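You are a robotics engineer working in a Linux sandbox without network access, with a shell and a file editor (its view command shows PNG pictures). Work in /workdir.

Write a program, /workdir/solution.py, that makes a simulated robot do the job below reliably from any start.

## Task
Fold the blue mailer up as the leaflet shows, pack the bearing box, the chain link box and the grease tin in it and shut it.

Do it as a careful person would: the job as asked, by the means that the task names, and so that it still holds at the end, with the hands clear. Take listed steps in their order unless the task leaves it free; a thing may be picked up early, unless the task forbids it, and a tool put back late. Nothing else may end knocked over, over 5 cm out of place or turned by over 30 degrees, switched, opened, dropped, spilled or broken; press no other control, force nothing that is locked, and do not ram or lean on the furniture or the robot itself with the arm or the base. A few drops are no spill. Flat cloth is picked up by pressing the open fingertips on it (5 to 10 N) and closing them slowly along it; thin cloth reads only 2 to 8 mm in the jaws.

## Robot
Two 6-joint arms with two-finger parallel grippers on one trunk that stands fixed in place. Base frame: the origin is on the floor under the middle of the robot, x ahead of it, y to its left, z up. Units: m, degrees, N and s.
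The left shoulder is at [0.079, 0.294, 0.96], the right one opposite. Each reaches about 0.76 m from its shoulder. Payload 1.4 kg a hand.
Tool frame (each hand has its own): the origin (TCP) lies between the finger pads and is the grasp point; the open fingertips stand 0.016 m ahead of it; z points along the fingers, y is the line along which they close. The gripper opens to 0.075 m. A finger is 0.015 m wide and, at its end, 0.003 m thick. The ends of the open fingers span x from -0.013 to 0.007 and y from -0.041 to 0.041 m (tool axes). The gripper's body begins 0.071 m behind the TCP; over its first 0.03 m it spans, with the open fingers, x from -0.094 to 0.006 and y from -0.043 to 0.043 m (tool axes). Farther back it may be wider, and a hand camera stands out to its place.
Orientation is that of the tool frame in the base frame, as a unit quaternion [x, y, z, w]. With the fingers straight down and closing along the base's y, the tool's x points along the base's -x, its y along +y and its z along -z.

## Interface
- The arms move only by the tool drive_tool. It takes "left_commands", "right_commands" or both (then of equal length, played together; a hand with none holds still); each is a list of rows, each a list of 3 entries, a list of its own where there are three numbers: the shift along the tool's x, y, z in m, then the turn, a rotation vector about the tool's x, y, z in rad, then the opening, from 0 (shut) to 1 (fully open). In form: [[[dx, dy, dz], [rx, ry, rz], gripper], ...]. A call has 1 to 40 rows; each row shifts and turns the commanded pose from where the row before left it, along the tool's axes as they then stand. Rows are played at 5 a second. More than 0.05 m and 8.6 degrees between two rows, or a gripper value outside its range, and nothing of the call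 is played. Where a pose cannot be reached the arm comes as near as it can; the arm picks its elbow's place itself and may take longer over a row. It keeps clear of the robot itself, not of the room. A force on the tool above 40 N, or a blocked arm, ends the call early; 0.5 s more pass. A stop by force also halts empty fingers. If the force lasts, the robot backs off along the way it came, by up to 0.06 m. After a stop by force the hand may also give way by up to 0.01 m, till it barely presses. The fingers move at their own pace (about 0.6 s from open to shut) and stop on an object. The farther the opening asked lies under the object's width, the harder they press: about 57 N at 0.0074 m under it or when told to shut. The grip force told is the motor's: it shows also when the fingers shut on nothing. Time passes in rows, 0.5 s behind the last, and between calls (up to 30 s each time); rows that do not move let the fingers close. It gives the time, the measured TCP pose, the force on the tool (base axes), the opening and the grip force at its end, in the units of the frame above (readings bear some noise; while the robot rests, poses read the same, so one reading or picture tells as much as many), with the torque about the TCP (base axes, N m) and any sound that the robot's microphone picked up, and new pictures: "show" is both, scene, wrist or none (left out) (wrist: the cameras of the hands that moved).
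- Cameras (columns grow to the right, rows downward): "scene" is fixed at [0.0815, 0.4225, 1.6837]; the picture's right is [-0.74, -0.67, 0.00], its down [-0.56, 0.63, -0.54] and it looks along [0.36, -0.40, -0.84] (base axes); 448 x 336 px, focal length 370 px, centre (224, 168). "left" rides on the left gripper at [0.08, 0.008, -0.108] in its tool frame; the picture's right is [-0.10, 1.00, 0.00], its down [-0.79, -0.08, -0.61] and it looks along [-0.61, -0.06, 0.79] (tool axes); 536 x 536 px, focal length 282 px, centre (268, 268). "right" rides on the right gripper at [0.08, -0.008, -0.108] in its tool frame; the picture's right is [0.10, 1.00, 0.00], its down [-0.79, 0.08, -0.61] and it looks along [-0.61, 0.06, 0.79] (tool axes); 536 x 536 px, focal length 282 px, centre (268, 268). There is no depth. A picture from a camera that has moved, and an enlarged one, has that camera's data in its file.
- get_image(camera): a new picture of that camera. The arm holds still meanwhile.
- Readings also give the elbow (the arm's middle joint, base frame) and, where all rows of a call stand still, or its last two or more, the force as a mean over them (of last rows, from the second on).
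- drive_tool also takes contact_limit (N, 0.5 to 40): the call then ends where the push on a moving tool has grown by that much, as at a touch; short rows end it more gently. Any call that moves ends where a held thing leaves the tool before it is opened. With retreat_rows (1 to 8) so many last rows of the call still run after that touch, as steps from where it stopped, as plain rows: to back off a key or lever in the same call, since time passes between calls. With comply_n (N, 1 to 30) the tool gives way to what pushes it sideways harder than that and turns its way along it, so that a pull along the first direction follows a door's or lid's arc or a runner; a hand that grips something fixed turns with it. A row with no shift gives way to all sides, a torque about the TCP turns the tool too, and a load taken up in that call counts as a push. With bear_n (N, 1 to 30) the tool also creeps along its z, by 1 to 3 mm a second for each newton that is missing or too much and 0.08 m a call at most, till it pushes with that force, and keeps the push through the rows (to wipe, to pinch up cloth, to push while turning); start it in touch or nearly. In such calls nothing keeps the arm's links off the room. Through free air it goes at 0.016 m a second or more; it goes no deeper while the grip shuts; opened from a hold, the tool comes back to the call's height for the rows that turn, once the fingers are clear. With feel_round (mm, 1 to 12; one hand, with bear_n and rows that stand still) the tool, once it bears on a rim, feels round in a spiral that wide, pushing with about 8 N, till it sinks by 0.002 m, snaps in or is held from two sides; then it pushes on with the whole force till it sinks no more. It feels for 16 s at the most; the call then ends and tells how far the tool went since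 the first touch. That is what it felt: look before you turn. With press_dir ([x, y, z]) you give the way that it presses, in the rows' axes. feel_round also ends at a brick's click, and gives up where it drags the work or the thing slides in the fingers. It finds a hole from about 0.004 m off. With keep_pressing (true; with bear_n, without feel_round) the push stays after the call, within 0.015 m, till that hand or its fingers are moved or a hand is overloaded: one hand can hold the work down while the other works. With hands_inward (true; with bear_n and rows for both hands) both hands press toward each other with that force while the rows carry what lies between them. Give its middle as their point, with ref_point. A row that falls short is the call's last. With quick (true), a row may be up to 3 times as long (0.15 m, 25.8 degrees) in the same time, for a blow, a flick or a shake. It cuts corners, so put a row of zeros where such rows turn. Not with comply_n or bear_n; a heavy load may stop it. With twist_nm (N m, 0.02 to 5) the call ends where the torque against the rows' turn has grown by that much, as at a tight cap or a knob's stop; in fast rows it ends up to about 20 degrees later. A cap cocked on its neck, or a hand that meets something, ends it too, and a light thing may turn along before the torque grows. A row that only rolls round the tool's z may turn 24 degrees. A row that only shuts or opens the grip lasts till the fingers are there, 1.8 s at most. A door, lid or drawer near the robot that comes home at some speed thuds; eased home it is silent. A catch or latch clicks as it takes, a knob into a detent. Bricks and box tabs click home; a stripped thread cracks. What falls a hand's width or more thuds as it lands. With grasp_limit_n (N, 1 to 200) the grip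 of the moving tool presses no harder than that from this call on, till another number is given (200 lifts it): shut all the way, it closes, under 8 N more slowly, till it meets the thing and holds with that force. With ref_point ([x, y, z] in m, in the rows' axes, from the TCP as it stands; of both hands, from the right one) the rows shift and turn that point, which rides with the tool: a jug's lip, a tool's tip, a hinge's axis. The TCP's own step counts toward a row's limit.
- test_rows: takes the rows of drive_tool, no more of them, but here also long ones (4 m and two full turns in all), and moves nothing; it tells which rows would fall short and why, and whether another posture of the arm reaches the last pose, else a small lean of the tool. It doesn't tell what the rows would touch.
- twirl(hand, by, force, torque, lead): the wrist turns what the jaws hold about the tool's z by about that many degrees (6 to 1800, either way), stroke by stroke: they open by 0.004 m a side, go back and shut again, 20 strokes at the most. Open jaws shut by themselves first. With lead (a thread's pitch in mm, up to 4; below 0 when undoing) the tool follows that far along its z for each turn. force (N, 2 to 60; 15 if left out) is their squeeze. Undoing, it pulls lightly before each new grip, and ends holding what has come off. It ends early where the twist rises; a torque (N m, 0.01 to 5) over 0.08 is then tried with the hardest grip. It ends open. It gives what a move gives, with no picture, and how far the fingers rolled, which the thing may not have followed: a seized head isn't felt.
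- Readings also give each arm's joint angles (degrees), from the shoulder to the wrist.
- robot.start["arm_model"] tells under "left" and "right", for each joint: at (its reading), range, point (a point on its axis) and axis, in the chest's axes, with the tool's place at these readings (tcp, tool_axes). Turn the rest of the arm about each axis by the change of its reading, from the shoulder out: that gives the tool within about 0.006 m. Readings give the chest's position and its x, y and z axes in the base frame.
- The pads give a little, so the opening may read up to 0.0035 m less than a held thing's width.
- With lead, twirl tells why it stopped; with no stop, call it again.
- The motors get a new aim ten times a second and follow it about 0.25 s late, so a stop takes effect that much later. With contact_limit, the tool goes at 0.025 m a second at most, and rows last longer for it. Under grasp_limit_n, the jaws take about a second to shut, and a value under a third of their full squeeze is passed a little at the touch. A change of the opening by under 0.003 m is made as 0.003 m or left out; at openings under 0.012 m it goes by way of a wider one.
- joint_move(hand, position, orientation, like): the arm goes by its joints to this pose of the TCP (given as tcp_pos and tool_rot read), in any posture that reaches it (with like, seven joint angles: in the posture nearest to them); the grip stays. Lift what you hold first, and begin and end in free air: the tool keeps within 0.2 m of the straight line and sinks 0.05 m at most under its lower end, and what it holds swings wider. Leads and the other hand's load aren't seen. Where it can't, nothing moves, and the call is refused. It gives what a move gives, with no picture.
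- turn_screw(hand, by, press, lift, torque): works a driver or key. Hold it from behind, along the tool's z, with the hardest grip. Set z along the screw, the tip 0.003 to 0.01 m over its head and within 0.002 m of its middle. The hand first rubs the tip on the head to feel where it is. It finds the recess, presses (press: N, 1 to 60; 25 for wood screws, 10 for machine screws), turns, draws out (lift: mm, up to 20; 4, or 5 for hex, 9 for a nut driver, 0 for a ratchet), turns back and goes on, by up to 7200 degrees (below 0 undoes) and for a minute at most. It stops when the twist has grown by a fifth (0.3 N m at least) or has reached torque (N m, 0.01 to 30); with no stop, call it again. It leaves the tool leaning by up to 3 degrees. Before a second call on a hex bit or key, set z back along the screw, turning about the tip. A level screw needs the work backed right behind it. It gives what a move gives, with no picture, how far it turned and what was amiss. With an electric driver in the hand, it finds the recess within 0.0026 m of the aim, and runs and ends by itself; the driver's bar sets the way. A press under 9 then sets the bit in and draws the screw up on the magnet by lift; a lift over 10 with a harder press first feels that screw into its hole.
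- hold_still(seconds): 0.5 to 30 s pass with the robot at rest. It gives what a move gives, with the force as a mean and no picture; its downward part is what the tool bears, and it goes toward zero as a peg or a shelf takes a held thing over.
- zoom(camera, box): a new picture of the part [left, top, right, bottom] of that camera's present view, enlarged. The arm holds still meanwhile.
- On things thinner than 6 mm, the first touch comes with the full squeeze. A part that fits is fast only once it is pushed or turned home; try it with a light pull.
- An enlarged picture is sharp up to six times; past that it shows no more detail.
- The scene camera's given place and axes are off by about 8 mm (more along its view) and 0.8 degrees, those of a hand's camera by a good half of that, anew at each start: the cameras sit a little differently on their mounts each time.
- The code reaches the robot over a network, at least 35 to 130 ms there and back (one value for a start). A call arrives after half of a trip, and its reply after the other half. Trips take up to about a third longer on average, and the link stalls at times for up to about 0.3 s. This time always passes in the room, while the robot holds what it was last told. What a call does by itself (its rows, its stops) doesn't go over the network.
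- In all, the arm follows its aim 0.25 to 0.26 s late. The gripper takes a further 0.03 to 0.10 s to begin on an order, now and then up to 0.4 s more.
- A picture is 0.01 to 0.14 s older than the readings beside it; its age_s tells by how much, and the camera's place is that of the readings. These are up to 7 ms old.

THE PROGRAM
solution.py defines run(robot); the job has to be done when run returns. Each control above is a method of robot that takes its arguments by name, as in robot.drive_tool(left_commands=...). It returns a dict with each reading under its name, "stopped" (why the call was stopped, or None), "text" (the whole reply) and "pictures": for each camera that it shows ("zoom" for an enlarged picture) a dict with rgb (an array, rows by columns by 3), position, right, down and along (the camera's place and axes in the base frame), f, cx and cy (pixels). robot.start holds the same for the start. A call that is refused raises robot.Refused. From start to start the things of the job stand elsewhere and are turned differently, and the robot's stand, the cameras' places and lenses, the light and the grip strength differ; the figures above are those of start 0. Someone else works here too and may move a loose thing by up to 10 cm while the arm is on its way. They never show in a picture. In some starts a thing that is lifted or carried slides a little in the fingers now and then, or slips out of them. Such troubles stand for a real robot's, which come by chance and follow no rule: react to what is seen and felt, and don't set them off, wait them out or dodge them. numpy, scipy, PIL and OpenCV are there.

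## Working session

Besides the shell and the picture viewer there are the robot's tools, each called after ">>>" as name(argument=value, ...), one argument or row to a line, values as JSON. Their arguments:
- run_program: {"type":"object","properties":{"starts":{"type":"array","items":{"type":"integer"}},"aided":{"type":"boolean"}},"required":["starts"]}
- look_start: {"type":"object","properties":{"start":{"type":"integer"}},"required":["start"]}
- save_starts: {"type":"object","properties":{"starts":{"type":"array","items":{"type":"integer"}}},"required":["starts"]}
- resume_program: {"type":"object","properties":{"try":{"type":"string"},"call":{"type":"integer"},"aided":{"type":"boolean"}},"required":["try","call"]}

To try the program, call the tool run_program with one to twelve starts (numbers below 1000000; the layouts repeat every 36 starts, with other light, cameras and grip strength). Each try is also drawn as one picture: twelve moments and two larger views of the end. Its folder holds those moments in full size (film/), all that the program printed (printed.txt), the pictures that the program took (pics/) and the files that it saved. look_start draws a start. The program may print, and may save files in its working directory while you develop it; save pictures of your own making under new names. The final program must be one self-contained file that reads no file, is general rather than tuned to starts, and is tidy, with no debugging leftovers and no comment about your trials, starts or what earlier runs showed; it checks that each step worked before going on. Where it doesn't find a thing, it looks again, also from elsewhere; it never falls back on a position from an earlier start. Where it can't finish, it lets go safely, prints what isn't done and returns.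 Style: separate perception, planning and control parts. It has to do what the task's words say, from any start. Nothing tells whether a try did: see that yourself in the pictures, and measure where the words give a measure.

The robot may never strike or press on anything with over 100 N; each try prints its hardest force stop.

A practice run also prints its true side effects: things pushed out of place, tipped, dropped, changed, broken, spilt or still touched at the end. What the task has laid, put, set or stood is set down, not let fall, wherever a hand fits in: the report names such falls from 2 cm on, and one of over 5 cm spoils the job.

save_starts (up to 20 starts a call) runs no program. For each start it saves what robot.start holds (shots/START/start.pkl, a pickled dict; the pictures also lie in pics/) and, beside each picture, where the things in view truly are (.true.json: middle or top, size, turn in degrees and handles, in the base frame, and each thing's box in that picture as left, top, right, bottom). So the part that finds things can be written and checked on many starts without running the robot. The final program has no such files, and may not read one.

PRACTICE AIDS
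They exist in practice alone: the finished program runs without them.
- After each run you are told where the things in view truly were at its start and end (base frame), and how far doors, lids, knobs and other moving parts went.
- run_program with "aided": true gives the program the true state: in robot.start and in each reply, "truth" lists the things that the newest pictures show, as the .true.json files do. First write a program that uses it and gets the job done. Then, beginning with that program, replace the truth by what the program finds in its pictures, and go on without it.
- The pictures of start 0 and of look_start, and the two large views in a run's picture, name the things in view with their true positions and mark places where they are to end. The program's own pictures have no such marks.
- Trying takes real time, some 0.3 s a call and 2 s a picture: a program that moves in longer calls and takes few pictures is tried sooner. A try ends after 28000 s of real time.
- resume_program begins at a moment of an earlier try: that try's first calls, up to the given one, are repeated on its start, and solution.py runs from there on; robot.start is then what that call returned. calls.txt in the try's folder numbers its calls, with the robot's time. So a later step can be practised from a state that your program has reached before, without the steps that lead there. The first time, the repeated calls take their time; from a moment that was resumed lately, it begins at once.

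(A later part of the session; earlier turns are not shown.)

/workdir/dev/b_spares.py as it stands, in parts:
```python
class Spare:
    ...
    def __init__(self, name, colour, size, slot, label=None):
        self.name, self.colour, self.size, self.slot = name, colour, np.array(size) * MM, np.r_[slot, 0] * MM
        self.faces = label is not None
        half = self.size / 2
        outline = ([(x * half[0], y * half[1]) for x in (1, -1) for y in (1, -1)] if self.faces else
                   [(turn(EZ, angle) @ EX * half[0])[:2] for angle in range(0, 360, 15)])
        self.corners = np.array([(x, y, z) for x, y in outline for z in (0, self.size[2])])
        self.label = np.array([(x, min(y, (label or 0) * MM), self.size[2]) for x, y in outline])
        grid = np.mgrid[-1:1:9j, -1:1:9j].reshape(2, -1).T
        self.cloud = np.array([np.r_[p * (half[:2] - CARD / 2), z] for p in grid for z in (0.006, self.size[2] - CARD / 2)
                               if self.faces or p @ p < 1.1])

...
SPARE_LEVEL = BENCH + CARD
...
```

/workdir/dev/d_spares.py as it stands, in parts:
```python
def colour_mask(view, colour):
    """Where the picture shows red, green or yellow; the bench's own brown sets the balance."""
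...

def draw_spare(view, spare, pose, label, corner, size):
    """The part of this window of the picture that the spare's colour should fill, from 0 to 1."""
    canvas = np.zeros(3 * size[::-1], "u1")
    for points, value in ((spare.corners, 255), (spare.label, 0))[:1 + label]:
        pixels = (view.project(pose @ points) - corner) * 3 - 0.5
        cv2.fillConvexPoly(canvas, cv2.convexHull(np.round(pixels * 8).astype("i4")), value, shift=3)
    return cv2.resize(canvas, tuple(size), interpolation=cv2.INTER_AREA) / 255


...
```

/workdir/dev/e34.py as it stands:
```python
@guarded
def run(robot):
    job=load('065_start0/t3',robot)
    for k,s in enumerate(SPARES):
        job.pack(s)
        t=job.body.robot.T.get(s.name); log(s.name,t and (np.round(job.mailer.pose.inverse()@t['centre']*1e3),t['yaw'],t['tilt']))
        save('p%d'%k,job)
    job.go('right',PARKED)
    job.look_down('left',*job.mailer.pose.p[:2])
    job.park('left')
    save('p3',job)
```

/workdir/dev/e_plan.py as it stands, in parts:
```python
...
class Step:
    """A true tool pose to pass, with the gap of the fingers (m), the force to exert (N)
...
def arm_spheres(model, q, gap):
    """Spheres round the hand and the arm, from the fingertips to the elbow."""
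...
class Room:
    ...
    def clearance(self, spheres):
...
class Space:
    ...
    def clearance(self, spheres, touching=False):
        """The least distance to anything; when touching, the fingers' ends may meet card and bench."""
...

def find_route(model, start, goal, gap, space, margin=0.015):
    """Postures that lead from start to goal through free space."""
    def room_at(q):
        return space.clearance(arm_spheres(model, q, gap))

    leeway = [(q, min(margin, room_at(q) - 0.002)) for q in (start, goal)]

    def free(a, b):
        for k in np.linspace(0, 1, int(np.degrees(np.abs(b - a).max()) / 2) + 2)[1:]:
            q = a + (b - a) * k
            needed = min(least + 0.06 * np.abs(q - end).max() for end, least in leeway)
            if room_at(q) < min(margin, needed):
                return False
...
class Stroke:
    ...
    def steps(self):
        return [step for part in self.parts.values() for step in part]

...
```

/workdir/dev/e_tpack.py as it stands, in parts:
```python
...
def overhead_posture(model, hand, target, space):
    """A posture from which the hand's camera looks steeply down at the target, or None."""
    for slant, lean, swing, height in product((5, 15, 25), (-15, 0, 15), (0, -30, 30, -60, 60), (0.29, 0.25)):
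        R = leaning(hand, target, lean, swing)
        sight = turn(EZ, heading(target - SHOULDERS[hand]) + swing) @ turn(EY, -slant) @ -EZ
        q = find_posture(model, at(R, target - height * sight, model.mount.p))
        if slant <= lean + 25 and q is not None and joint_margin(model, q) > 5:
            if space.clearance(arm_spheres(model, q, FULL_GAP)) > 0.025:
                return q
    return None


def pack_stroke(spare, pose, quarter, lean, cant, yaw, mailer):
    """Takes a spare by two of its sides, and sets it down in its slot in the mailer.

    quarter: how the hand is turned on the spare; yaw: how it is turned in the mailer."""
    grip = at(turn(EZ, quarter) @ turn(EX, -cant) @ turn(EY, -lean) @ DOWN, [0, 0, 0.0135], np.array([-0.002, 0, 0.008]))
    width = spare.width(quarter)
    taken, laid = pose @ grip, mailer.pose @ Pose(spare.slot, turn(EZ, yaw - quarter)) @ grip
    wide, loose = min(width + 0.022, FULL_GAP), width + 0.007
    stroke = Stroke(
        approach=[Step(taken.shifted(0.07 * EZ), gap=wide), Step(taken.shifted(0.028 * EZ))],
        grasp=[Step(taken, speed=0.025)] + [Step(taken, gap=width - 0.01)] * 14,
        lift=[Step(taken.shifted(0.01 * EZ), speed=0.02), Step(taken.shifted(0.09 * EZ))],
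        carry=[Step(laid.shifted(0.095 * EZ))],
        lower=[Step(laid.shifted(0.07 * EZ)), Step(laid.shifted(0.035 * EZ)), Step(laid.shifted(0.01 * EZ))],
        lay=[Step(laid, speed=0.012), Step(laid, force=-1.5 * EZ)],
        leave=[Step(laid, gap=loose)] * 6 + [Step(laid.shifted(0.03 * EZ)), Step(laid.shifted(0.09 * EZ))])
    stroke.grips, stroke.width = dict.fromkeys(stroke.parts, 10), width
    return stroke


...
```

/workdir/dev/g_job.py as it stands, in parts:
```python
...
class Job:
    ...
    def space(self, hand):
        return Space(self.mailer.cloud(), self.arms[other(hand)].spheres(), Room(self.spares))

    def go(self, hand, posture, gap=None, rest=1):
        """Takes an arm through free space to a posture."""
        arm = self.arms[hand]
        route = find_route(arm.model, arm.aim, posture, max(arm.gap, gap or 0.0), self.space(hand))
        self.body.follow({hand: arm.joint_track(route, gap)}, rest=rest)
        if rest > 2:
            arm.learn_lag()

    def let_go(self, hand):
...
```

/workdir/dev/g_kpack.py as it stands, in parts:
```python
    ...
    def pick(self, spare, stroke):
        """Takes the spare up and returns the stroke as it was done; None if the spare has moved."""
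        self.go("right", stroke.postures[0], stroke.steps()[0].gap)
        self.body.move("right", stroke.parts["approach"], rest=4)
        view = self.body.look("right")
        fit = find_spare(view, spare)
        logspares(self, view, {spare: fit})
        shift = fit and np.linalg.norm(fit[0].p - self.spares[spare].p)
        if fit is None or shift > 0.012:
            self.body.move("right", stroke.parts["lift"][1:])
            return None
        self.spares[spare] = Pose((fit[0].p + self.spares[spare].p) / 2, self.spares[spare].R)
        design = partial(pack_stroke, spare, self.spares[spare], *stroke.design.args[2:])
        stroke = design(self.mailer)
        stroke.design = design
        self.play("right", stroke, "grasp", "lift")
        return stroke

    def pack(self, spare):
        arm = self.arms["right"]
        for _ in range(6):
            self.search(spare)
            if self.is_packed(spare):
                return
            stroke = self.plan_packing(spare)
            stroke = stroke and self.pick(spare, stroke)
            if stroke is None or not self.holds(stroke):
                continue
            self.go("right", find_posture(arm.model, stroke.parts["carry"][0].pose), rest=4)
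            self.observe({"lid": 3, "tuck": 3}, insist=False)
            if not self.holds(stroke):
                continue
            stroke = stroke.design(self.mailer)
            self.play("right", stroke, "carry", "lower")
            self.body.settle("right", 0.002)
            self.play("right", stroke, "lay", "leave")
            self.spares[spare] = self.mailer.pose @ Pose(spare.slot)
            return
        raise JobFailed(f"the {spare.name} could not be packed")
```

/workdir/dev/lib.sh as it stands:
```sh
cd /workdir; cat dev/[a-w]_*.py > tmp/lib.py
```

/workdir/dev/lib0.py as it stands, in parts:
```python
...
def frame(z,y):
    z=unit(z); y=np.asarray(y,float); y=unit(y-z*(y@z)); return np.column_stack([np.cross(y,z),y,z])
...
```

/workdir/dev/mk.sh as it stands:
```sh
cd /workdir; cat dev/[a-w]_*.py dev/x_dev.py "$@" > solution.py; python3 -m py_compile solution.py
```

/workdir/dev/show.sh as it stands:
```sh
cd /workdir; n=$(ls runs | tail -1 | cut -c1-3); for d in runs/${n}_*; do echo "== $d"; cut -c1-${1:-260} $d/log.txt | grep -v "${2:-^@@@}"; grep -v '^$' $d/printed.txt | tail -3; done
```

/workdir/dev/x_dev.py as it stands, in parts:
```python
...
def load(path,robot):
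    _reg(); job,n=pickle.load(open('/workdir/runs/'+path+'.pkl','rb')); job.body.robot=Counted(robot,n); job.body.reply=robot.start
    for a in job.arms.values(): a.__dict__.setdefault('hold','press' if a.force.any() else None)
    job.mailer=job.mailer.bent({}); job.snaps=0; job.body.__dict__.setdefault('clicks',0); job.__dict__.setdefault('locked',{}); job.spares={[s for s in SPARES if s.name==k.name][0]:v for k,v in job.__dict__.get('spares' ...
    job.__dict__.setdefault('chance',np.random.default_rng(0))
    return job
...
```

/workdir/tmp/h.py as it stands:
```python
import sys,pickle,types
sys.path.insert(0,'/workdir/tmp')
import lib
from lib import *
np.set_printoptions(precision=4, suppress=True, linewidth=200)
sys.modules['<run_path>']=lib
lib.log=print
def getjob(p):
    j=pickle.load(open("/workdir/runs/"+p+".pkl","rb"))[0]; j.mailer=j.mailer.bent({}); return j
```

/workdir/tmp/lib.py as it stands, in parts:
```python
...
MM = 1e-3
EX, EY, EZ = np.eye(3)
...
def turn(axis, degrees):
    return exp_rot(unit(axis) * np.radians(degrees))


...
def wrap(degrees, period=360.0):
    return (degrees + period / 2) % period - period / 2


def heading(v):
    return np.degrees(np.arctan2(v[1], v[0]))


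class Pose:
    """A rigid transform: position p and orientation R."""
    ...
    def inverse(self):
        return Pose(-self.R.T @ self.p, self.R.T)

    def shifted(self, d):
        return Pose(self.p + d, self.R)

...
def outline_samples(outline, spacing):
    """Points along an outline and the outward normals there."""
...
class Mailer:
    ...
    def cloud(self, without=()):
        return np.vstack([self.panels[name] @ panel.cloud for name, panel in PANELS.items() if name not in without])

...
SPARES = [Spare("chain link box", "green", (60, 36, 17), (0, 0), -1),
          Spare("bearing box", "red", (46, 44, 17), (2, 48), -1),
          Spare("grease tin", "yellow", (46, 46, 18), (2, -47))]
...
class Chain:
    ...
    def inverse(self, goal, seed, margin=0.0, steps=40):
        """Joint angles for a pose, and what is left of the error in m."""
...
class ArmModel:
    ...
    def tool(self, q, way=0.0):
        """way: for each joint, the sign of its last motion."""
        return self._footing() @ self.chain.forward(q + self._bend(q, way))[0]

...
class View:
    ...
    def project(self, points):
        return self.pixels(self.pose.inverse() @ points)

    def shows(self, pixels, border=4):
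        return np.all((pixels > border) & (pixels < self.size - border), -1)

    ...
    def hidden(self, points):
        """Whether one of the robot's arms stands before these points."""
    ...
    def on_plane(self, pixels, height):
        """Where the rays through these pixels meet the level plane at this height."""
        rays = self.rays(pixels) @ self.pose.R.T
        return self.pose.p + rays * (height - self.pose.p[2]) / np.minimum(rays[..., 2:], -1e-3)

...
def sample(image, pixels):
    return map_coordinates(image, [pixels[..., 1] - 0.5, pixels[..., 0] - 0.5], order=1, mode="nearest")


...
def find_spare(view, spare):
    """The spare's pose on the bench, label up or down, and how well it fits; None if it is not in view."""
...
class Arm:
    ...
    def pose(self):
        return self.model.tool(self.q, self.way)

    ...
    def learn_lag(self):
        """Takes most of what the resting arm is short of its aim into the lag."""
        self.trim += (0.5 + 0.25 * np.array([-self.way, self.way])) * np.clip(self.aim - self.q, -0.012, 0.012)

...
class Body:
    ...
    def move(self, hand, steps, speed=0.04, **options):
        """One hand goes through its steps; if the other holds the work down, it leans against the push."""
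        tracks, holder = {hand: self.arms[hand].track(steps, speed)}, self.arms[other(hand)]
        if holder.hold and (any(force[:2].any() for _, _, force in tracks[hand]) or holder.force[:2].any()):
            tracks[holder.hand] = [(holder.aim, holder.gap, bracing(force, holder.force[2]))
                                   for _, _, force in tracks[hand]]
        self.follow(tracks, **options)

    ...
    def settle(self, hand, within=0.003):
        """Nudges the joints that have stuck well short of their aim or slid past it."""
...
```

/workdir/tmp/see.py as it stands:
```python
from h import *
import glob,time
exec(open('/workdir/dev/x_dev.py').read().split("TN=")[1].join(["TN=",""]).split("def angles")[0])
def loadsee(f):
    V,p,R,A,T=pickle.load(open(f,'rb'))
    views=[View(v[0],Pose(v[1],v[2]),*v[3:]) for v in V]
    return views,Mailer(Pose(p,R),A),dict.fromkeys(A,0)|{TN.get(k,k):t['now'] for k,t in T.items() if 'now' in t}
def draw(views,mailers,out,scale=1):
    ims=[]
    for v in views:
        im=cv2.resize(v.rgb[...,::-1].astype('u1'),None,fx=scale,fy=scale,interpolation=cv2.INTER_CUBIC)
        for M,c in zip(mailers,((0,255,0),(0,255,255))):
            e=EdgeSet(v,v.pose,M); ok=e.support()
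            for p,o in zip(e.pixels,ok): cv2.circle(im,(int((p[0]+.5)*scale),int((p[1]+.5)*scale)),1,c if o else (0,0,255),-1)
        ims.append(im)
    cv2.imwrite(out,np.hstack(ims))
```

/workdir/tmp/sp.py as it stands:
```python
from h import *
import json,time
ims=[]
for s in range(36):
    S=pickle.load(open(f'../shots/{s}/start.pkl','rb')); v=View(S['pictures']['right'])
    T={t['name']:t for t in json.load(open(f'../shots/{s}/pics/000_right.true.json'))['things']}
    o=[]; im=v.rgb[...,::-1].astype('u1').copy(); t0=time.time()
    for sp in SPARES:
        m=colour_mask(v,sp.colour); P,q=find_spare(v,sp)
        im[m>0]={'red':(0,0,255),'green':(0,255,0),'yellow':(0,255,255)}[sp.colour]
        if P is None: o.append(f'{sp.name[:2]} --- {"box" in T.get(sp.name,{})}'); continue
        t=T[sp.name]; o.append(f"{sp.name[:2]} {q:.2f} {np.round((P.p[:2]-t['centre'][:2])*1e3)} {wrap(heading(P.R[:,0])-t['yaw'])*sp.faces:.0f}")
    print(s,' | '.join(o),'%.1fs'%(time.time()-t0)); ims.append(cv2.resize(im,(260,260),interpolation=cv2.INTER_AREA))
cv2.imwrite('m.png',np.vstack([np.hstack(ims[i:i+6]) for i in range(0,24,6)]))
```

>>> resume_program(
  try="065_start0",
  call=403,
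  aided=true,
)

```text
start 0: the program ran to its end; ended at 1161 s after 65 calls; force stops 0; side effects: none; picture: runs/066_start0/film.png
truly, at the start (base frame, m): blue mailer middle [0.488, 0.246, 0.741], turned -85.0 degrees; bearing box middle [0.511, -0.099, 0.752], turned -27.0 degrees; blue mailer inside top [0.492, 0.246, 0.743], turned -85.0 degrees; chain link box middle [0.473, -0.162, 0.752], turned -34.0 degrees; grease tin middle [0.436, -0.224, 0.753], turned -31.0 degrees; blue mailer front wall middle [0.401, 0.238, 0.741], turned to 0.0 degrees (shut 90.0, open 0.0); blue mailer right front ear middle [0.412, 0.124, 0.741], turned to -0.0 degrees (shut 90.0, open 0.0); blue mailer left front ear middle [0.392, 0.353, 0.741], turned to -0.0 degrees (shut 90.0, open 0.0); blue mailer right outer wall middle [0.499, 0.121, 0.741], turned to -0.0 degrees (shut 90.0, open 0.0); blue mailer right wall top middle [0.502, 0.087, 0.741], turned to 0.0 degrees (shut 90.0, open 0.0); blue mailer left outer wall middle [0.477, 0.37, 0.741], turned to -0.0 degrees (shut 90.0, open 0.0); blue mailer right inner wall middle [0.505, 0.053, 0.741], turned to 0.0 degrees (shut 90.0, open 0.0); blue mailer back wall middle [0.576, 0.254, 0.741], turned to -0.0 degrees (shut 90.0, open 0.0); blue mailer left wall top middle [0.474, 0.405, 0.741], turned to 0.0 degrees (shut 90.0, open 0.0); blue mailer right back ear middle [0.584, 0.139, 0.741], turned to 0.0 degrees (shut 90.0, open 0.0); blue mailer left inner wall middle [0.471, 0.439, 0.741], turned to 0.0 degrees (shut 90.0, open 0.0)
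truly, at the end (base frame, m): blue mailer middle [0.383, 0.139, 0.741], turned -86.0 degrees; bearing box middle [0.513, -0.102, 0.752], turned -33.0 degrees; blue mailer inside top [0.387, 0.14, 0.743], turned -86.0 degrees; chain link box middle [0.381, 0.135, 0.751], turned 4.0 degrees; grease tin middle [0.436, -0.224, 0.753], turned -31.0 degrees; spares tray middle [0.473, -0.162, 0.745], turned -31.0 degrees; blue mailer right lid wing middle [0.448, 0.038, 0.86], turned to -0.2 degrees (shut 90.0, open 0.0); blue mailer right wall top middle [0.388, 0.049, 0.805], turned to 81.1 degrees (shut 90.0, open 0.0); blue mailer right outer wall middle [0.389, 0.046, 0.773], turned to 89.6 degrees (shut 90.0, open 0.0); blue mailer right inner wall middle [0.388, 0.053, 0.775], turned to 98.2 degrees (shut 90.0, open 0.0); mailer leaflet middle [0.752, -0.181, 0.873], turned -90.0 degrees; blue mailer lid middle [0.441, 0.143, 0.859], turned to -0.6 degrees (shut 90.0, open 0.0); blue mailer back wall middle [0.44, 0.143, 0.773], turned to 89.2 degrees (shut 90.0, open 0.0); blue mailer tuck flap middle [0.443, 0.143, 0.942], turned to -0.0 degrees (shut 90.0, open 0.0); blue mailer left lid wing middle [0.435, 0.248, 0.86], turned to 0.0 degrees (shut 90.0, open 0.0); blue mailer front wall middle [0.327, 0.136, 0.773], turned to 90.6 degrees (shut 90.0, open 0.0)
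truly, parts that move: blue mailer front wall turns from 90 (shut) to 0 (open) degrees: 0 at the start, 0 to 90.8 on the way, 90.6 at the end; blue mailer right front ear turns from 90 (shut) to 0 (open) degrees: -0 at the start, -0 to -0 on the way, -0 at the end; blue mailer left front ear turns from 90 (shut) to 0 (open) degrees: -0 at the start, -0 to 90 on the way, 89.5 at the end; blue mailer right outer wall turns from 90 (shut) to 0 (open) degrees: -0 at the start, -0 to 90.3 on the way, 89.6 at the end; blue mailer right wall top turns from 90 (shut) to 0 (open) degrees: 0 at the start, 0 to 81.5 on the way, 81.1 at the end; blue mailer left outer wall turns from 90 (shut) to 0 (open) degrees: -0 at the start, -0 to 90.4 on the way, 89.6 at the end; blue mailer right inner wall turns from 90 (shut) to 0 (open) degrees: 0 at the start, 0 to 99.2 on the way, 98.2 at the end; blue mailer back wall turns from 90 (shut) to 0 (open) degrees: -0 at the start, -0 to 89.2 on the way, 89.2 at the end
```

```bash
cd /workdir; sh dev/show.sh 200
```

```text
== runs/066_start0
      #404 M=[0.376, 0.131, 0.741] 1.0 t0
  spares#405 ch 0.67 [ 0.471 -0.15 ] d[-2. 12.] 1 be 0.70 [ 0.51  -0.083] d[-1. 16.] -5 gr 0.61 [ 0.424 -0.23 ] d[-12.  -6.] 0
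plan chain link box (180, 24, 0, 0) m16 () [0.37   0.1273 0.743 ]
  spares#408 ch 0.86 [ 0.462 -0.165] d[-11.  -3.] -1
  spares#411 ch 0.94 [ 0.472 -0.151] d[-1. 11.] -0 be 0.85 [ 0.512 -0.08 ] d[ 1. 19.] 4 gr -
plan chain link box (180, 24, 0, 0) m16 () [0.37   0.1273 0.743 ]
  spares#414 ch 0.86 [ 0.462 -0.165] d[-11.  -3.] -1
  spares#417 ch 0.95 [ 0.461 -0.166] d[-12.  -4.] -1 be 0.69 [ 0.51  -0.081] d[-1. 18.] 3 gr -
plan chain link box (0, 24, 0, 0) m16 () [0.37   0.1273 0.743 ]
  spares#420 ch 0.85 [ 0.462 -0.166] d[-11.  -4.] -1
    grasp err [ 1  2 -4] F [-1  0  4] gap 35.4
    lift err [ 0  1 -8] F [ 0  1 -3] gap 35.4
      #423 M=[0.378, 0.139, 0.742] 4.0 t1
  see#425 [0.371 0.135] 2.5 s0.95/359 
    carry err [-1  1 -1] F [-4 -6 -1] gap 35.4
    lower err [-1  1 -3] F [0 1 1] gap 35.4
      settle [-0.12 -0.69  0.79 -0.49  0.16 -0.39] 3.2
      settle [ 0.18 -0.59  0.49  0.01  0.06 -0.19] 3.4
    lay err [-1 -4 -4] F [0 1 3] gap 35.4
      #431 M=[0.383, 0.139, 0.741] 4.0 t0
chain link box (array([10., -1.,  8.]), 4.0, 0)
CHECKPOINT p0 431 t 1065.6
  spares#433 ch - be 0.67 [ 0.512 -0.08 ] d[ 1. 19.] 4 gr -
plan bearing box (180, 28, 4, 83) m4 () [0.3709 0.1352 0.743 ]
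  spares#436 be 0.89 [ 0.5   -0.101] d[-11.  -2.] -1
  spares#439 ch - be 0.69 [ 0.513 -0.08 ] d[ 2. 19.] 1 gr -
plan bearing box (180, 28, 4, 83) m4 () [0.3709 0.1352 0.743 ]
  spares#442 be 0.88 [ 0.5   -0.101] d[-11.  -2.] 0
  spares#445 ch - be 0.69 [ 0.512 -0.081] d[ 1. 18.] 1 gr -
plan bearing box (180, 28, 4, 83) m4 () [0.3709 0.1352 0.743 ]
  spares#448 be 0.88 [ 0.5   -0.101] d[-11.  -2.] -0
  spares#451 ch - be 0.69 [ 0.513 -0.081] d[ 2. 18.] 1 gr -
plan bearing box (270, 28, 4, 83) m4 () [0.3709 0.1352 0.743 ]
  spares#454 be 0.63 [ 0.518 -0.069] d[ 7. 30.] 1
  spares#457 ch - be 0.69 [ 0.511 -0.08 ] d[-0. 19.] 2 gr -
plan bearing box (270, 28, 4, 83) m4 () [0.3709 0.1352 0.743 ]
  spares#460 be 0.63 [ 0.518 -0.07 ] d[ 7. 29.] -0
    grasp err [ 2  2 -1] F [-2 -2  1] gap 36.1
    lift err [-2 -1 -7] F [-1  0 -2] gap 36.1
  spares#464 ch - be 0.70 [ 0.503 -0.105] d[-10.  -3.] -0 gr -
plan bearing box (90, 28, 4, 83) m4 () [0.3709 0.1352 0.743 ]
  spares#467 be -
EXC JobFailed('the bearing box could not be packed') [('pack', 2265)]
```

```bash
cd /workdir/tmp; cat > sp2.py <<'E'
from see import *
ims=[]
for n in sys.argv[2:]:
    views,M,_=loadsee(glob.glob(f'../runs/{sys.argv[1]}/spa{n}.pkl')[0]); v=views[0]
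    im=v.rgb[...,::-1].astype('u1').copy(); print(n,v.pose.p,v.pose.R[:,2])
    for sp in SPARES:
        f=find_spare(v,sp)
        if f:
            for p in v.project(f[0]@sp.corners): cv2.circle(im,(int(p[0]),int(p[1])),1,(255,255,0),-1)
    ims.append(im)
while len(ims)%3: ims.append(ims[0]*0)
cv2.imwrite('m.png',np.vstack([np.hstack(ims[i:i+3]) for i in range(0,len(ims),3)]))
E
python3 sp2.py 066_start0 405 408 411 433 454 467
```

```text
405 [ 0.3908 -0.2118  0.9896] [ 0.3819 -0.0529 -0.9227]
408 [ 0.3654 -0.084   0.8584] [ 0.7746 -0.4184 -0.4744]
411 [ 0.4672 -0.1703  0.9928] [ 0.0375  0.6096 -0.7918]
433 [ 0.4974 -0.187   0.9593] [-0.0519  0.598  -0.7998]
454 [ 0.4599 -0.1964  0.8501] [ 0.3549  0.8399 -0.4106]
467 [ 0.4336 -0.2132  0.8501] [ 0.4623  0.7842 -0.414 ]
```

View /workdir/tmp/m.png

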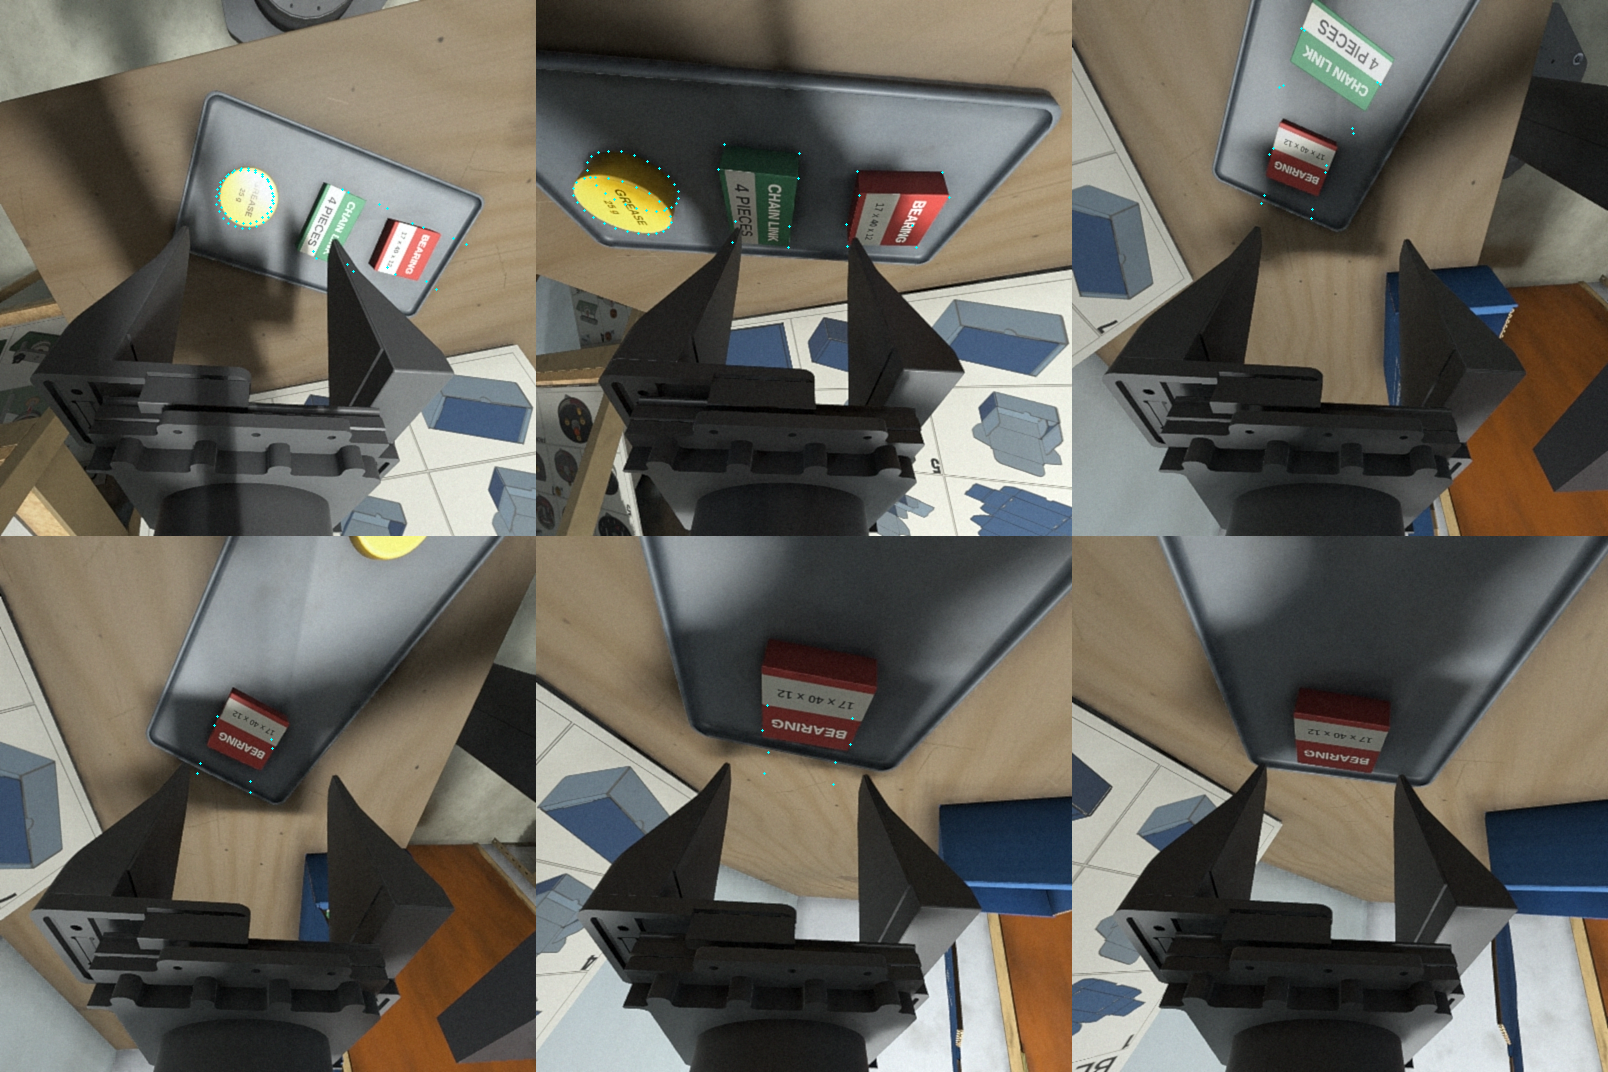

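```bash
cd /workdir; python3 - <<'E'
def sub(f,a,b):
    s=open(f).read(); assert a in s,(f,a); open(f,'w').write(s.replace(a,b))
s=open('dev/d_spares.py').read()
s=s[:s.index('def draw_spare')]+'''class SpareWindow:
    """The part of a picture round one blob of a spare's colour."""

    def __init__(self, view, spare, mask, centre):
        self.view, self.spare = view, spare
        self.middle = view.on_plane(centre, SPARE_LEVEL + spare.size[2] / 2)
        pixel = np.linalg.norm(self.middle - view.pose.p) / view.f
        reach = int(0.085 / pixel)
        self.corner, self.size = centre.astype(int) - reach, 2 * reach
        pixels = self.corner + 0.5 + np.mgrid[:self.size, :self.size].T
        places = view.on_plane(pixels, self.middle[2])
        self.open = view.shows(pixels, 0) & ~view.hidden(places.reshape(-1, 3)).reshape(self.size, -1)
        self.colour = sample(mask, pixels) * (np.linalg.norm(places - self.middle, axis=2) < 0.075).astype("u1")
        if spare.faces:
            closed = cv2.morphologyEx(self.colour, cv2.MORPH_CLOSE, np.ones((3, 3), "u1"))
            for rim in cv2.findContours(closed, cv2.RETR_CCOMP, cv2.CHAIN_APPROX_SIMPLE)[0]:
                if cv2.contourArea(rim) * pixel ** 2 < 2.5e-4:
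                    cv2.drawContours(self.colour, [rim], 0, 1, -1)
        elif self.colour.any():
            cv2.fillConvexPoly(self.colour, cv2.convexHull(cv2.findNonZero(self.colour)), 1)

    def pose(self, x):
        return Pose([self.middle[0] + x[0] * MM, self.middle[1] + x[1] * MM, SPARE_LEVEL], turn(EZ, x[2]))

    def misfit(self, x, label):
        """The share by which the colour that the spare would show here misses the colour seen."""
        canvas = np.zeros((2 * self.size,) * 2, "u1")
        for points, value in ((self.spare.corners, 255), (self.spare.label, 0))[:1 + label]:
            pixels = (self.view.project(self.pose(x) @ points) - self.corner) * 2 - 0.5
            cv2.fillConvexPoly(canvas, cv2.convexHull(np.round(pixels * 8).astype("i4")), value, shift=3)
        drawn = cv2.resize(canvas, (self.size,) * 2, interpolation=cv2.INTER_AREA)
        common = np.sum(drawn * (self.colour * self.open))
        return 1 - common / (np.sum(drawn * self.open) + 255 * np.sum(self.colour * self.open) - common + 0.03 * drawn.sum() + 1)

    def label_shows(self, x):
        """The share of the label's rim at which the picture gets darker outward."""
        rim, outward = (np.array(a) for a in zip(*outline_samples(self.spare.label, 0.004)))
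        inner, outer = (sample(self.view.smooth[..., 2], self.view.project(self.pose(x) @ (rim + k * outward)))
                        for k in (-0.002, 0.004))
        return np.mean(inner > 1.15 * outer + 2)

    def fit(self, label):
        """The best pose, with the label up or down, and its merit from 0 to 1."""
        def merit(x):
            return 1 - self.misfit(x, label) - (0.3 * (1 - self.label_shows(x)) if label else 0.1 * self.spare.faces)

        guesses = [np.r_[(turn(EZ, yaw) @ self.spare.label.mean(0))[:2] / MM * k * label, yaw]
                   for yaw in range(0, 360, 20 if self.spare.faces else 360) for k in (0.8, 0, -0.8)]
        fits = [minimize(self.misfit, x, (label,), "Nelder-Mead",
                         options={"initial_simplex": x + np.vstack([np.diag([3, 3, 8]), np.zeros(3)]), "xatol": 0.3}).x
                for x in sorted(guesses, key=lambda x: self.misfit(x, label))[:6 if label else 2]]
        best = max(fits, key=merit)
        return self.pose(best), merit(best)


def find_spare(view, spare):
    """The spare's pose on the bench and how well it fits there; None if it is not in view."""
    mask = colour_mask(view, spare.colour)
    _, labels, stats, centres = cv2.connectedComponentsWithStats(cv2.dilate(mask, np.ones((5, 5), "u1")))
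    fits = []
    for k in 1 + np.argsort(-stats[1:, cv2.CC_STAT_AREA])[:8]:
        place = view.on_plane(centres[k], SPARE_LEVEL)
        area = mask[labels == k].sum() * (np.linalg.norm(place - view.pose.p) / view.f) ** 2
        if 0.1 < area / np.prod(spare.size[:2]) < 3.5 and 0.15 < place[0] < 0.7 and place[1] > -0.53:
            window = SpareWindow(view, spare, mask, centres[k])
            fits += [window.fit(label) for label in (True, False)[not spare.faces:]]
    return max((fit for fit in fits if fit[1] > 0.5), key=lambda fit: fit[1], default=None)


'''
open('dev/d_spares.py','w').write(s)
sub('dev/b_spares.py','for x in (1, -1) for y in (1, -1)] if','for x, y in ((1, 1), (-1, 1), (-1, -1), (1, -1))] if')
E
sh dev/lib.sh; cd tmp; cat > sp3.py <<'E'
from see import *
for f in sorted(glob.glob(f'../runs/{sys.argv[1]}/spa*.pkl')):
    views,M,_=loadsee(f); v=views[0]; T=pickle.load(open(f,'rb'))[-1]; o=[]; t0=time.time()
    for s in SPARES:
        r=find_spare(v,s); t=T.get(s.name)
        o.append(s.name[:2]+(' -' if r is None else f" {r[1]:.2f}"+(f" d{np.round((r[0].p[:2]-t['centre'][:2])*1e3)} {wrap(heading(r[0].R[:,0])-t['yaw'])*s.faces:.0f}" if t else '?')))
    print(f[-7:-4],*o,'%.1f'%(time.time()-t0))
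E
python3 sp3.py 066_start0; sed -i 's/P,q=find_spare(v,sp)/P,q=find_spare(v,sp) or (None,0)/; s/range(36)/range(0,36,1)/' sp.py; python3 sp.py | grep -e '---' -e ' 0\.[56]' -e 17[0-9]
```

```text
405 ch 0.70 d[-12.  -3.] -0 be 0.71 d[-12.  -4.] -1 gr 0.59 d[-12.  -6.] 0 0.8
408 ch 0.72 d[-11.  -3.] -1 be 0.75 d[-10.  -3.] -1 gr 0.93 d[-11.  -3.] 0 0.7
411 ch 0.67 d[-10.  -3.] 0 be 0.78 d[-9. -1.] 0 gr - 0.6
414 ch 0.75 d[-11.  -3.] -1 be 0.76 d[-9. -3.] -1 gr 0.93 d[-11.  -3.] 0 0.8
417 ch 0.70 d[-12.  -4.] -1 be 0.64 d[-11.  -2.] -0 gr - 0.6
420 ch 0.71 d[-11.  -4.] -1 be 0.76 d[-9. -4.] -1 gr 0.93 d[-11.  -3.] 0 0.6
433 ch - be 0.78 d[-9. -2.] -1 gr 0.77 d[-13.  -3.] 0 0.5
436 ch - be 0.73 d[-11.  -2.] -1 gr - 0.4
439 ch - be 0.78 d[-9. -2.] -1 gr - 0.4
442 ch - be 0.72 d[-11.  -2.] -0 gr - 0.3
445 ch - be 0.76 d[-10.  -2.] 0 gr - 0.4
448 ch - be 0.72 d[-11.  -2.] -1 gr - 0.3
451 ch - be 0.75 d[-9. -3.] -0 gr - 0.4
454 ch - be 0.81 d[-10.  -4.] -0 gr - 1.0
457 ch - be 0.75 d[-10.  -1.] 0 gr - 0.3
460 ch - be 0.79 d[-11.  -5.] -0 gr - 0.9
464 ch - be 0.64 d[-10.  -3.] -0 gr - 0.3
467 ch - be 0.80 d[-11.  -4.] -0 gr - 0.6
0 ch 0.64 [ 17. -17.] 2 | be 0.62 [ 19. -16.] -0 | gr 0.86 [ 16. -17.] 0 0.2s
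2 ch 0.63 [-12.   0.] -3 | be 0.63 [-8.  6.] -3 | gr 0.81 [-19.  -7.] -0 0.2s
3 ch --- True | be --- False | gr 0.69 [8. 0.] 0 0.2s
6 ch 0.80 [26.  1.] -4 | be --- True | gr 0.79 [22.  3.] 0 0.2s
7 ch 0.56 [-4. -5.] -3 | be 0.66 [-3. -6.] -7 | gr 0.83 [-7. -4.] -0 0.3s
8 ch 0.85 [  3. -16.] -0 | be 0.68 [  4. -18.] 0 | gr 0.93 [  2. -16.] 0 0.2s
9 ch 0.69 [  1. -10.] 1 | be 0.63 [-1. -9.] -0 | gr 0.89 [  2. -11.] 0 0.2s
10 ch 0.62 [2. 9.] 4 | be 0.68 [6. 8.] 3 | gr 0.90 [-1. 10.] -0 0.3s
11 ch 0.72 [11. 31.] -4 | be 0.73 [15. 27.] -4 | gr 0.89 [ 7. 34.] 0 0.5s
12 ch 0.81 [-0. 12.] -2 | be 0.69 [-2. 10.] -1 | gr 0.91 [ 2. 18.] 0 0.3s
13 ch 0.73 [-16.  22.] -3 | be 0.62 [-15.  20.] -1 | gr 0.71 [-19.  26.] 0 0.3s
14 ch 0.70 [-16.  -6.] 0 | be 0.68 [-15.  -6.] 2 | gr 0.87 [-15.  -6.] 0 0.2s
15 ch --- False | be 0.73 [30.  6.] -0 | gr --- False 0.1s
16 ch 0.52 [ -5. -13.] 2 | be 0.70 [ -8. -16.] 1 | gr 0.71 [ -3. -10.] 0 0.4s
18 ch 0.69 [-11. -19.] -1 | be 0.67 [-11. -18.] 0 | gr 0.93 [-11. -22.] 0 0.2s
20 ch --- False | be --- False | gr 0.90 [16. 60.] 0 0.0s
21 ch 0.67 [-13.  13.] -6 | be 0.66 [-6. 13.] -6 | gr 0.77 [-20.  14.] -0 0.3s
22 ch 0.75 [ 7. 19.] -2 | be 0.63 [ 4. 19.] -2 | gr 0.94 [11. 20.] 0 0.3s
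23 ch --- True | be 0.56 [ 4. -4.] 1 | gr 0.55 [ 5. -4.] -0 0.2s
26 ch --- True | be 0.81 [-10.  -5.] -4 | gr 0.93 [ 0. -1.] 0 0.2s
27 ch 0.63 [11.  6.] -3 | be 0.78 [10.  4.] -3 | gr 0.92 [15. 10.] 0 0.3s
28 ch 0.69 [3. 3.] 2 | be --- True | gr 0.84 [4. 3.] -0 0.2s
30 ch 0.78 [16. 12.] 1 | be 0.62 [15. 11.] 1 | gr 0.93 [18. 15.] -0 0.5s
31 ch 0.66 [16.  5.] -1 | be 0.64 [19.  4.] -2 | gr 0.91 [16.  5.] 0 0.3s
32 ch --- False | be --- True | gr --- True 0.1s
34 ch 0.72 [4. 4.] 6 | be 0.70 [ 1. -1.] 5 | gr --- True 0.3s
```

```bash
cd /workdir; python3 - <<'E'
def sub(f,a,b):
    s=open(f).read(); assert a in s,(f,a); open(f,'w').write(s.replace(a,b))
sub('dev/e_plan.py','''def find_route(model, start, goal, gap, space, margin=0.015):
    """Postures that lead from start to goal through free space."""
    def room_at(q):
        return space.clearance(arm_spheres(model, q, gap))
''','''def find_route(model, start, goal, gap, space, load=np.zeros((0, 3)), margin=0.015):
    """Postures that lead from start to goal through free space; load: points of a held thing, in the tool's frame."""
    def room_at(q):
        held = np.c_[model.tool(q) @ load, np.full(len(load), 0.006)]
        return space.clearance(np.vstack([held, arm_spheres(model, q, gap)]))
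''')
sub('dev/g_job.py','def go(self, hand, posture, gap=None, rest=1):','def go(self, hand, posture, gap=None, rest=1, **more):')
sub('dev/g_job.py','max(arm.gap, gap or 0.0), self.space(hand))','max(arm.gap, gap or 0.0), self.space(hand), **more)')
sub('dev/e_tpack.py','product((5, 15, 25), (-15, 0, 15)','product((20, 30), (0, 15)')
sub('dev/e_tpack.py','slant <= lean + 25 and ','')
sub('dev/e_tpack.py','    stroke.grips, stroke.width = dict.fromkeys(stroke.parts, 10), width','    stroke.grips, stroke.width, stroke.load = dict.fromkeys(stroke.parts, 10), width, grip.inverse() @ spare.cloud[::5]')
sub('dev/e_tpack.py','Step(taken.shifted(0.09 * EZ))]','Step(taken.shifted(0.1 * EZ))]')
f='dev/g_kpack.py'
sub(f,'''        self.body.move("right", stroke.parts["approach"], rest=4)
''','''        self.body.move("right", stroke.parts["approach"], rest=4)
        self.arms["right"].learn_lag()
''')
sub(f,'''parts["carry"][0].pose), rest=4)''','''parts["carry"][0].pose), rest=4, load=stroke.load)''')
sub(f,'''            self.body.settle("right", 0.002)
''','''            arm.learn_lag()
''')
sub(f,'''        self.spares[spare] = Pose((fit[0].p + self.spares[spare].p) / 2, self.spares[spare].R)
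''','''        self.spares[spare] = Pose(fit[0].p, self.spares[spare].R)
''')
sub(f,'''        self.go("right", stroke.postures[0], stroke.steps()[0].gap)
''','''        self.go("right", stroke.postures[0], stroke.steps()[0].gap, rest=3)
''')
E
sh dev/mk.sh dev/e34.py
```

```text
(no output)
```

>>> resume_program(
  try="065_start0",
  call=403,
  aided=true,
)

```text
start 0: the program ran to its end; ended at 1174 s after 73 calls; force stops 0; side effects: none; picture: runs/067_start0/film.png
truly, at the start (base frame, m): blue mailer middle [0.488, 0.246, 0.741], turned -85.0 degrees; bearing box middle [0.511, -0.099, 0.752], turned -27.0 degrees; blue mailer inside top [0.492, 0.246, 0.743], turned -85.0 degrees; chain link box middle [0.473, -0.162, 0.752], turned -34.0 degrees; grease tin middle [0.436, -0.224, 0.753], turned -31.0 degrees; blue mailer front wall middle [0.401, 0.238, 0.741], turned to 0.0 degrees (shut 90.0, open 0.0); blue mailer right front ear middle [0.412, 0.124, 0.741], turned to -0.0 degrees (shut 90.0, open 0.0); blue mailer left front ear middle [0.392, 0.353, 0.741], turned to -0.0 degrees (shut 90.0, open 0.0); blue mailer right outer wall middle [0.499, 0.121, 0.741], turned to -0.0 degrees (shut 90.0, open 0.0); blue mailer right wall top middle [0.502, 0.087, 0.741], turned to 0.0 degrees (shut 90.0, open 0.0); blue mailer left outer wall middle [0.477, 0.37, 0.741], turned to -0.0 degrees (shut 90.0, open 0.0); blue mailer right inner wall middle [0.505, 0.053, 0.741], turned to 0.0 degrees (shut 90.0, open 0.0); blue mailer back wall middle [0.576, 0.254, 0.741], turned to -0.0 degrees (shut 90.0, open 0.0); blue mailer left wall top middle [0.474, 0.405, 0.741], turned to 0.0 degrees (shut 90.0, open 0.0); blue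 mailer right back ear middle [0.584, 0.139, 0.741], turned to 0.0 degrees (shut 90.0, open 0.0); blue mailer left inner wall middle [0.471, 0.439, 0.741], turned to 0.0 degrees (shut 90.0, open 0.0)
truly, at the end (base frame, m): blue mailer middle [0.34, 0.173, 0.741], turned -100.0 degrees; bearing box middle [0.351, 0.214, 0.751], turned 72.0 degrees; blue mailer inside top [0.344, 0.172, 0.743], turned -100.0 degrees; chain link box middle [0.339, 0.172, 0.751], turned -11.0 degrees; grease tin middle [0.436, -0.224, 0.753], turned -31.0 degrees; spares tray middle [0.473, -0.162, 0.745], turned -31.0 degrees; blue mailer left lid wing middle [0.417, 0.266, 0.86], turned to 0.0 degrees (shut 90.0, open 0.0); blue mailer right lid wing middle [0.38, 0.059, 0.86], turned to -0.2 degrees (shut 90.0, open 0.0); blue mailer left wall top middle [0.356, 0.261, 0.805], turned to 80.6 degrees (shut 90.0, open 0.0); mailer leaflet middle [0.752, -0.181, 0.873], turned -90.0 degrees; blue mailer tuck flap middle [0.4, 0.162, 0.942], turned to -0.0 degrees (shut 90.0, open 0.0); blue mailer left outer wall middle [0.357, 0.265, 0.773], turned to 89.6 degrees (shut 90.0, open 0.0); blue mailer left inner wall middle [0.356, 0.258, 0.775], turned to 98.6 degrees (shut 90.0, open 0.0); blue mailer right wall top middle [0.325, 0.084, 0.805], turned to 81.0 degrees (shut 90.0, open 0.0); blue mailer right inner wall middle [0.325, 0.088, 0.775], turned to 98.3 degrees (shut 90.0, open 0.0); blue mailer lid middle [0.398, 0.162, 0.859], turned to -0.9 degrees (shut 90.0, open 0.0)
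truly, parts that move: blue mailer front wall turns from 90 (shut) to 0 (open) degrees: 0 at the start, 0 to 90.6 on the way, 90.6 at the end; blue mailer right front ear turns from 90 (shut) to 0 (open) degrees: -0 at the start, -0 to 89.9 on the way, 89.5 at the end; blue mailer left front ear turns from 90 (shut) to 0 (open) degrees: -0 at the start, -0 to 89.5 on the way, 89.5 at the end; blue mailer right outer wall turns from 90 (shut) to 0 (open) degrees: -0 at the start, -0 to 90.3 on the way, 89.6 at the end; blue mailer right wall top turns from 90 (shut) to 0 (open) degrees: 0 at the start, 0 to 81.2 on the way, 81 at the end; blue mailer left outer wall turns from 90 (shut) to 0 (open) degrees: -0 at the start, -0 to 89.6 on the way, 89.6 at the end; blue mailer right inner wall turns from 90 (shut) to 0 (open) degrees: 0 at the start, 0 to 99.2 on the way, 98.3 at the end; blue mailer back wall turns from 90 (shut) to 0 (open) degrees: -0 at the start, -0 to 89.3 on the way, 89.3 at the end
```

```bash
cd /workdir; sh dev/show.sh 200
```

```text
== runs/067_start0
      #404 M=[0.376, 0.131, 0.741] 1.0 t0
  spares#405 ch 0.76 [ 0.463 -0.166] d[-10.  -4.] 0 be 0.59 [ 0.503 -0.099] d[-8.  0.] -2 gr 0.70 [ 0.425 -0.228] d[-11.  -4.] 0
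plan chain link box (0, 24, 0, 0) m16 () [0.37   0.1273 0.743 ]
  spares#408 ch 0.73 [ 0.462 -0.165] d[-11.  -3.] 0
    grasp err [ 1  0 -1] F [0 0 4] gap 35.4
    lift err [-1 -2 -6] F [ 0  0 -2] gap 35.4
      #411 M=[0.376, 0.131, 0.743] 1.0 t2
  see#413 [0.369 0.128] -0.3 s0.92/360 
    carry err [ 0  0 -3] F [-4 -5  0] gap 35.4
    lower err [ 0  2 -1] F [0 0 2] gap 35.4
      #416 M=[0.38, 0.132, 0.742] 0.0 t1
    lay err [2 1 0] F [-2  0  3] gap 35.4
chain link box (array([12.,  4.,  8.]), 0.0, 0)
CHECKPOINT p0 417 t 1035.6
  spares#419 ch - be 0.78 [ 0.503 -0.101] d[-8. -2.] 1 gr 0.54 [ 0.424 -0.227] d[-12.  -3.] 0
plan bearing box (0, 24, 4, 83) m7 () [0.3691 0.1281 0.743 ]
  spares#422 be 0.73 [ 0.501 -0.103] d[-10.  -4.] -1
    grasp err [ 2  2 -2] F [0 0 4] gap 44.4
    lift err [ 1  0 -7] F [ 0 -1 -2] gap 44.2
  see#427 [0.371 0.128] -0.6 s0.89/146 
    carry err [  0  -2 -17] F [ 2  2 -2] gap 44.2
    lower err [ 2  2 -3] F [1 0 0] gap 44.2
    lay err [ 0  0 -2] F [1 1 5] gap 44.2
bearing box (array([12., 47.,  8.]), 83.0, 0)
CHECKPOINT p1 431 t 1081.8
  spares#433 ch - be - gr 0.90 [ 0.425 -0.227] d[-11.  -3.] 0
plan grease tin (0, 17, 4, 83) m8 () [0.33  0.17  0.743]
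plan right clasp_stroke -1 -0.01 18 -1 2 m4
  see#436 [0.375 0.129] -0.6 s0.88/137 
      #437 M=[0.386, 0.13, 0.741] 3.0 t0
      #438 M=[0.389, 0.131, 0.741] 1.0 t0
    press err [ 0 -1 -3] F [0 0 6] gap 9.4
      #439 M=[0.351, 0.166, 0.742] -10.0 t0
  see#441 [0.342 0.162] -10.6 s0.83/219 
      #443 M=[0.34, 0.173, 0.742] -10.0 t0
  see#445 [0.332 0.168] -10.8 s0.77/220 
  spares#448 ch - be - gr 0.90 [ 0.426 -0.226] d[-10.  -2.] 0
plan grease tin (0, 22, 4, 83) m9 () [0.3318 0.1685 0.743 ]
  spares#451 gr 0.59 [ 0.4   -0.252] d[-36. -28.] 0
  spares#454 ch - be - gr 0.90 [ 0.424 -0.23 ] d[-12.  -6.] 0
plan grease tin (0, 22, 4, 83) m9 () [0.3318 0.1685 0.743 ]
  spares#457 gr 0.52 [ 0.403 -0.237] d[-33. -13.] 0
  spares#460 ch - be - gr 0.91 [ 0.424 -0.229] d[-12.  -5.] 0
plan grease tin (0, 22, 4, 83) m9 () [0.3318 0.1685 0.743 ]
  spares#463 gr 0.60 [ 0.401 -0.251] d[-35. -27.] -0
  spares#466 ch - be - gr 0.90 [ 0.424 -0.229] d[-12.  -5.] 0
plan grease tin (0, 22, 4, 83) m9 () [0.3318 0.1685 0.743 ]
  spares#469 gr 0.60 [ 0.391 -0.246] d[-45. -22.] -0
  spares#472 ch - be - gr 0.90 [ 0.425 -0.229] d[-11.  -5.] 0
plan grease tin (0, 22, 4, 83) m9 () [0.3318 0.1685 0.743 ]
  spares#475 gr 0.60 [ 0.394 -0.247] d[-42. -23.] -0
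EXC JobFailed('the grease tin could not be packed') [('pack', 2283)]
```

```bash
cd /workdir/tmp; python3 sp2.py 067_start0 448 451 457; python3 - <<'E'
from see import *
ims=[]
for n in (451,457,448):
    v=loadsee(f'../runs/067_start0/spa{n}.pkl')[0][0]; ims.append(np.dstack([colour_mask(v,c)*255 for c in ('green','yellow','red')]))
cv2.imwrite('m.png',cv2.resize(np.vstack([cv2.imread('m.png'),np.hstack(ims)]),None,fx=.7,fy=.7,interpolation=cv2.INTER_AREA))
E
```

```text
448 [ 0.33   -0.2401  1.0166] [ 0.5702  0.1746 -0.8027]
451 [ 0.3041 -0.2396  0.8638] [ 0.8507  0.1329 -0.5085]
457 [ 0.3024 -0.2251  0.8646] [ 0.8596  0.0163 -0.5106]
```

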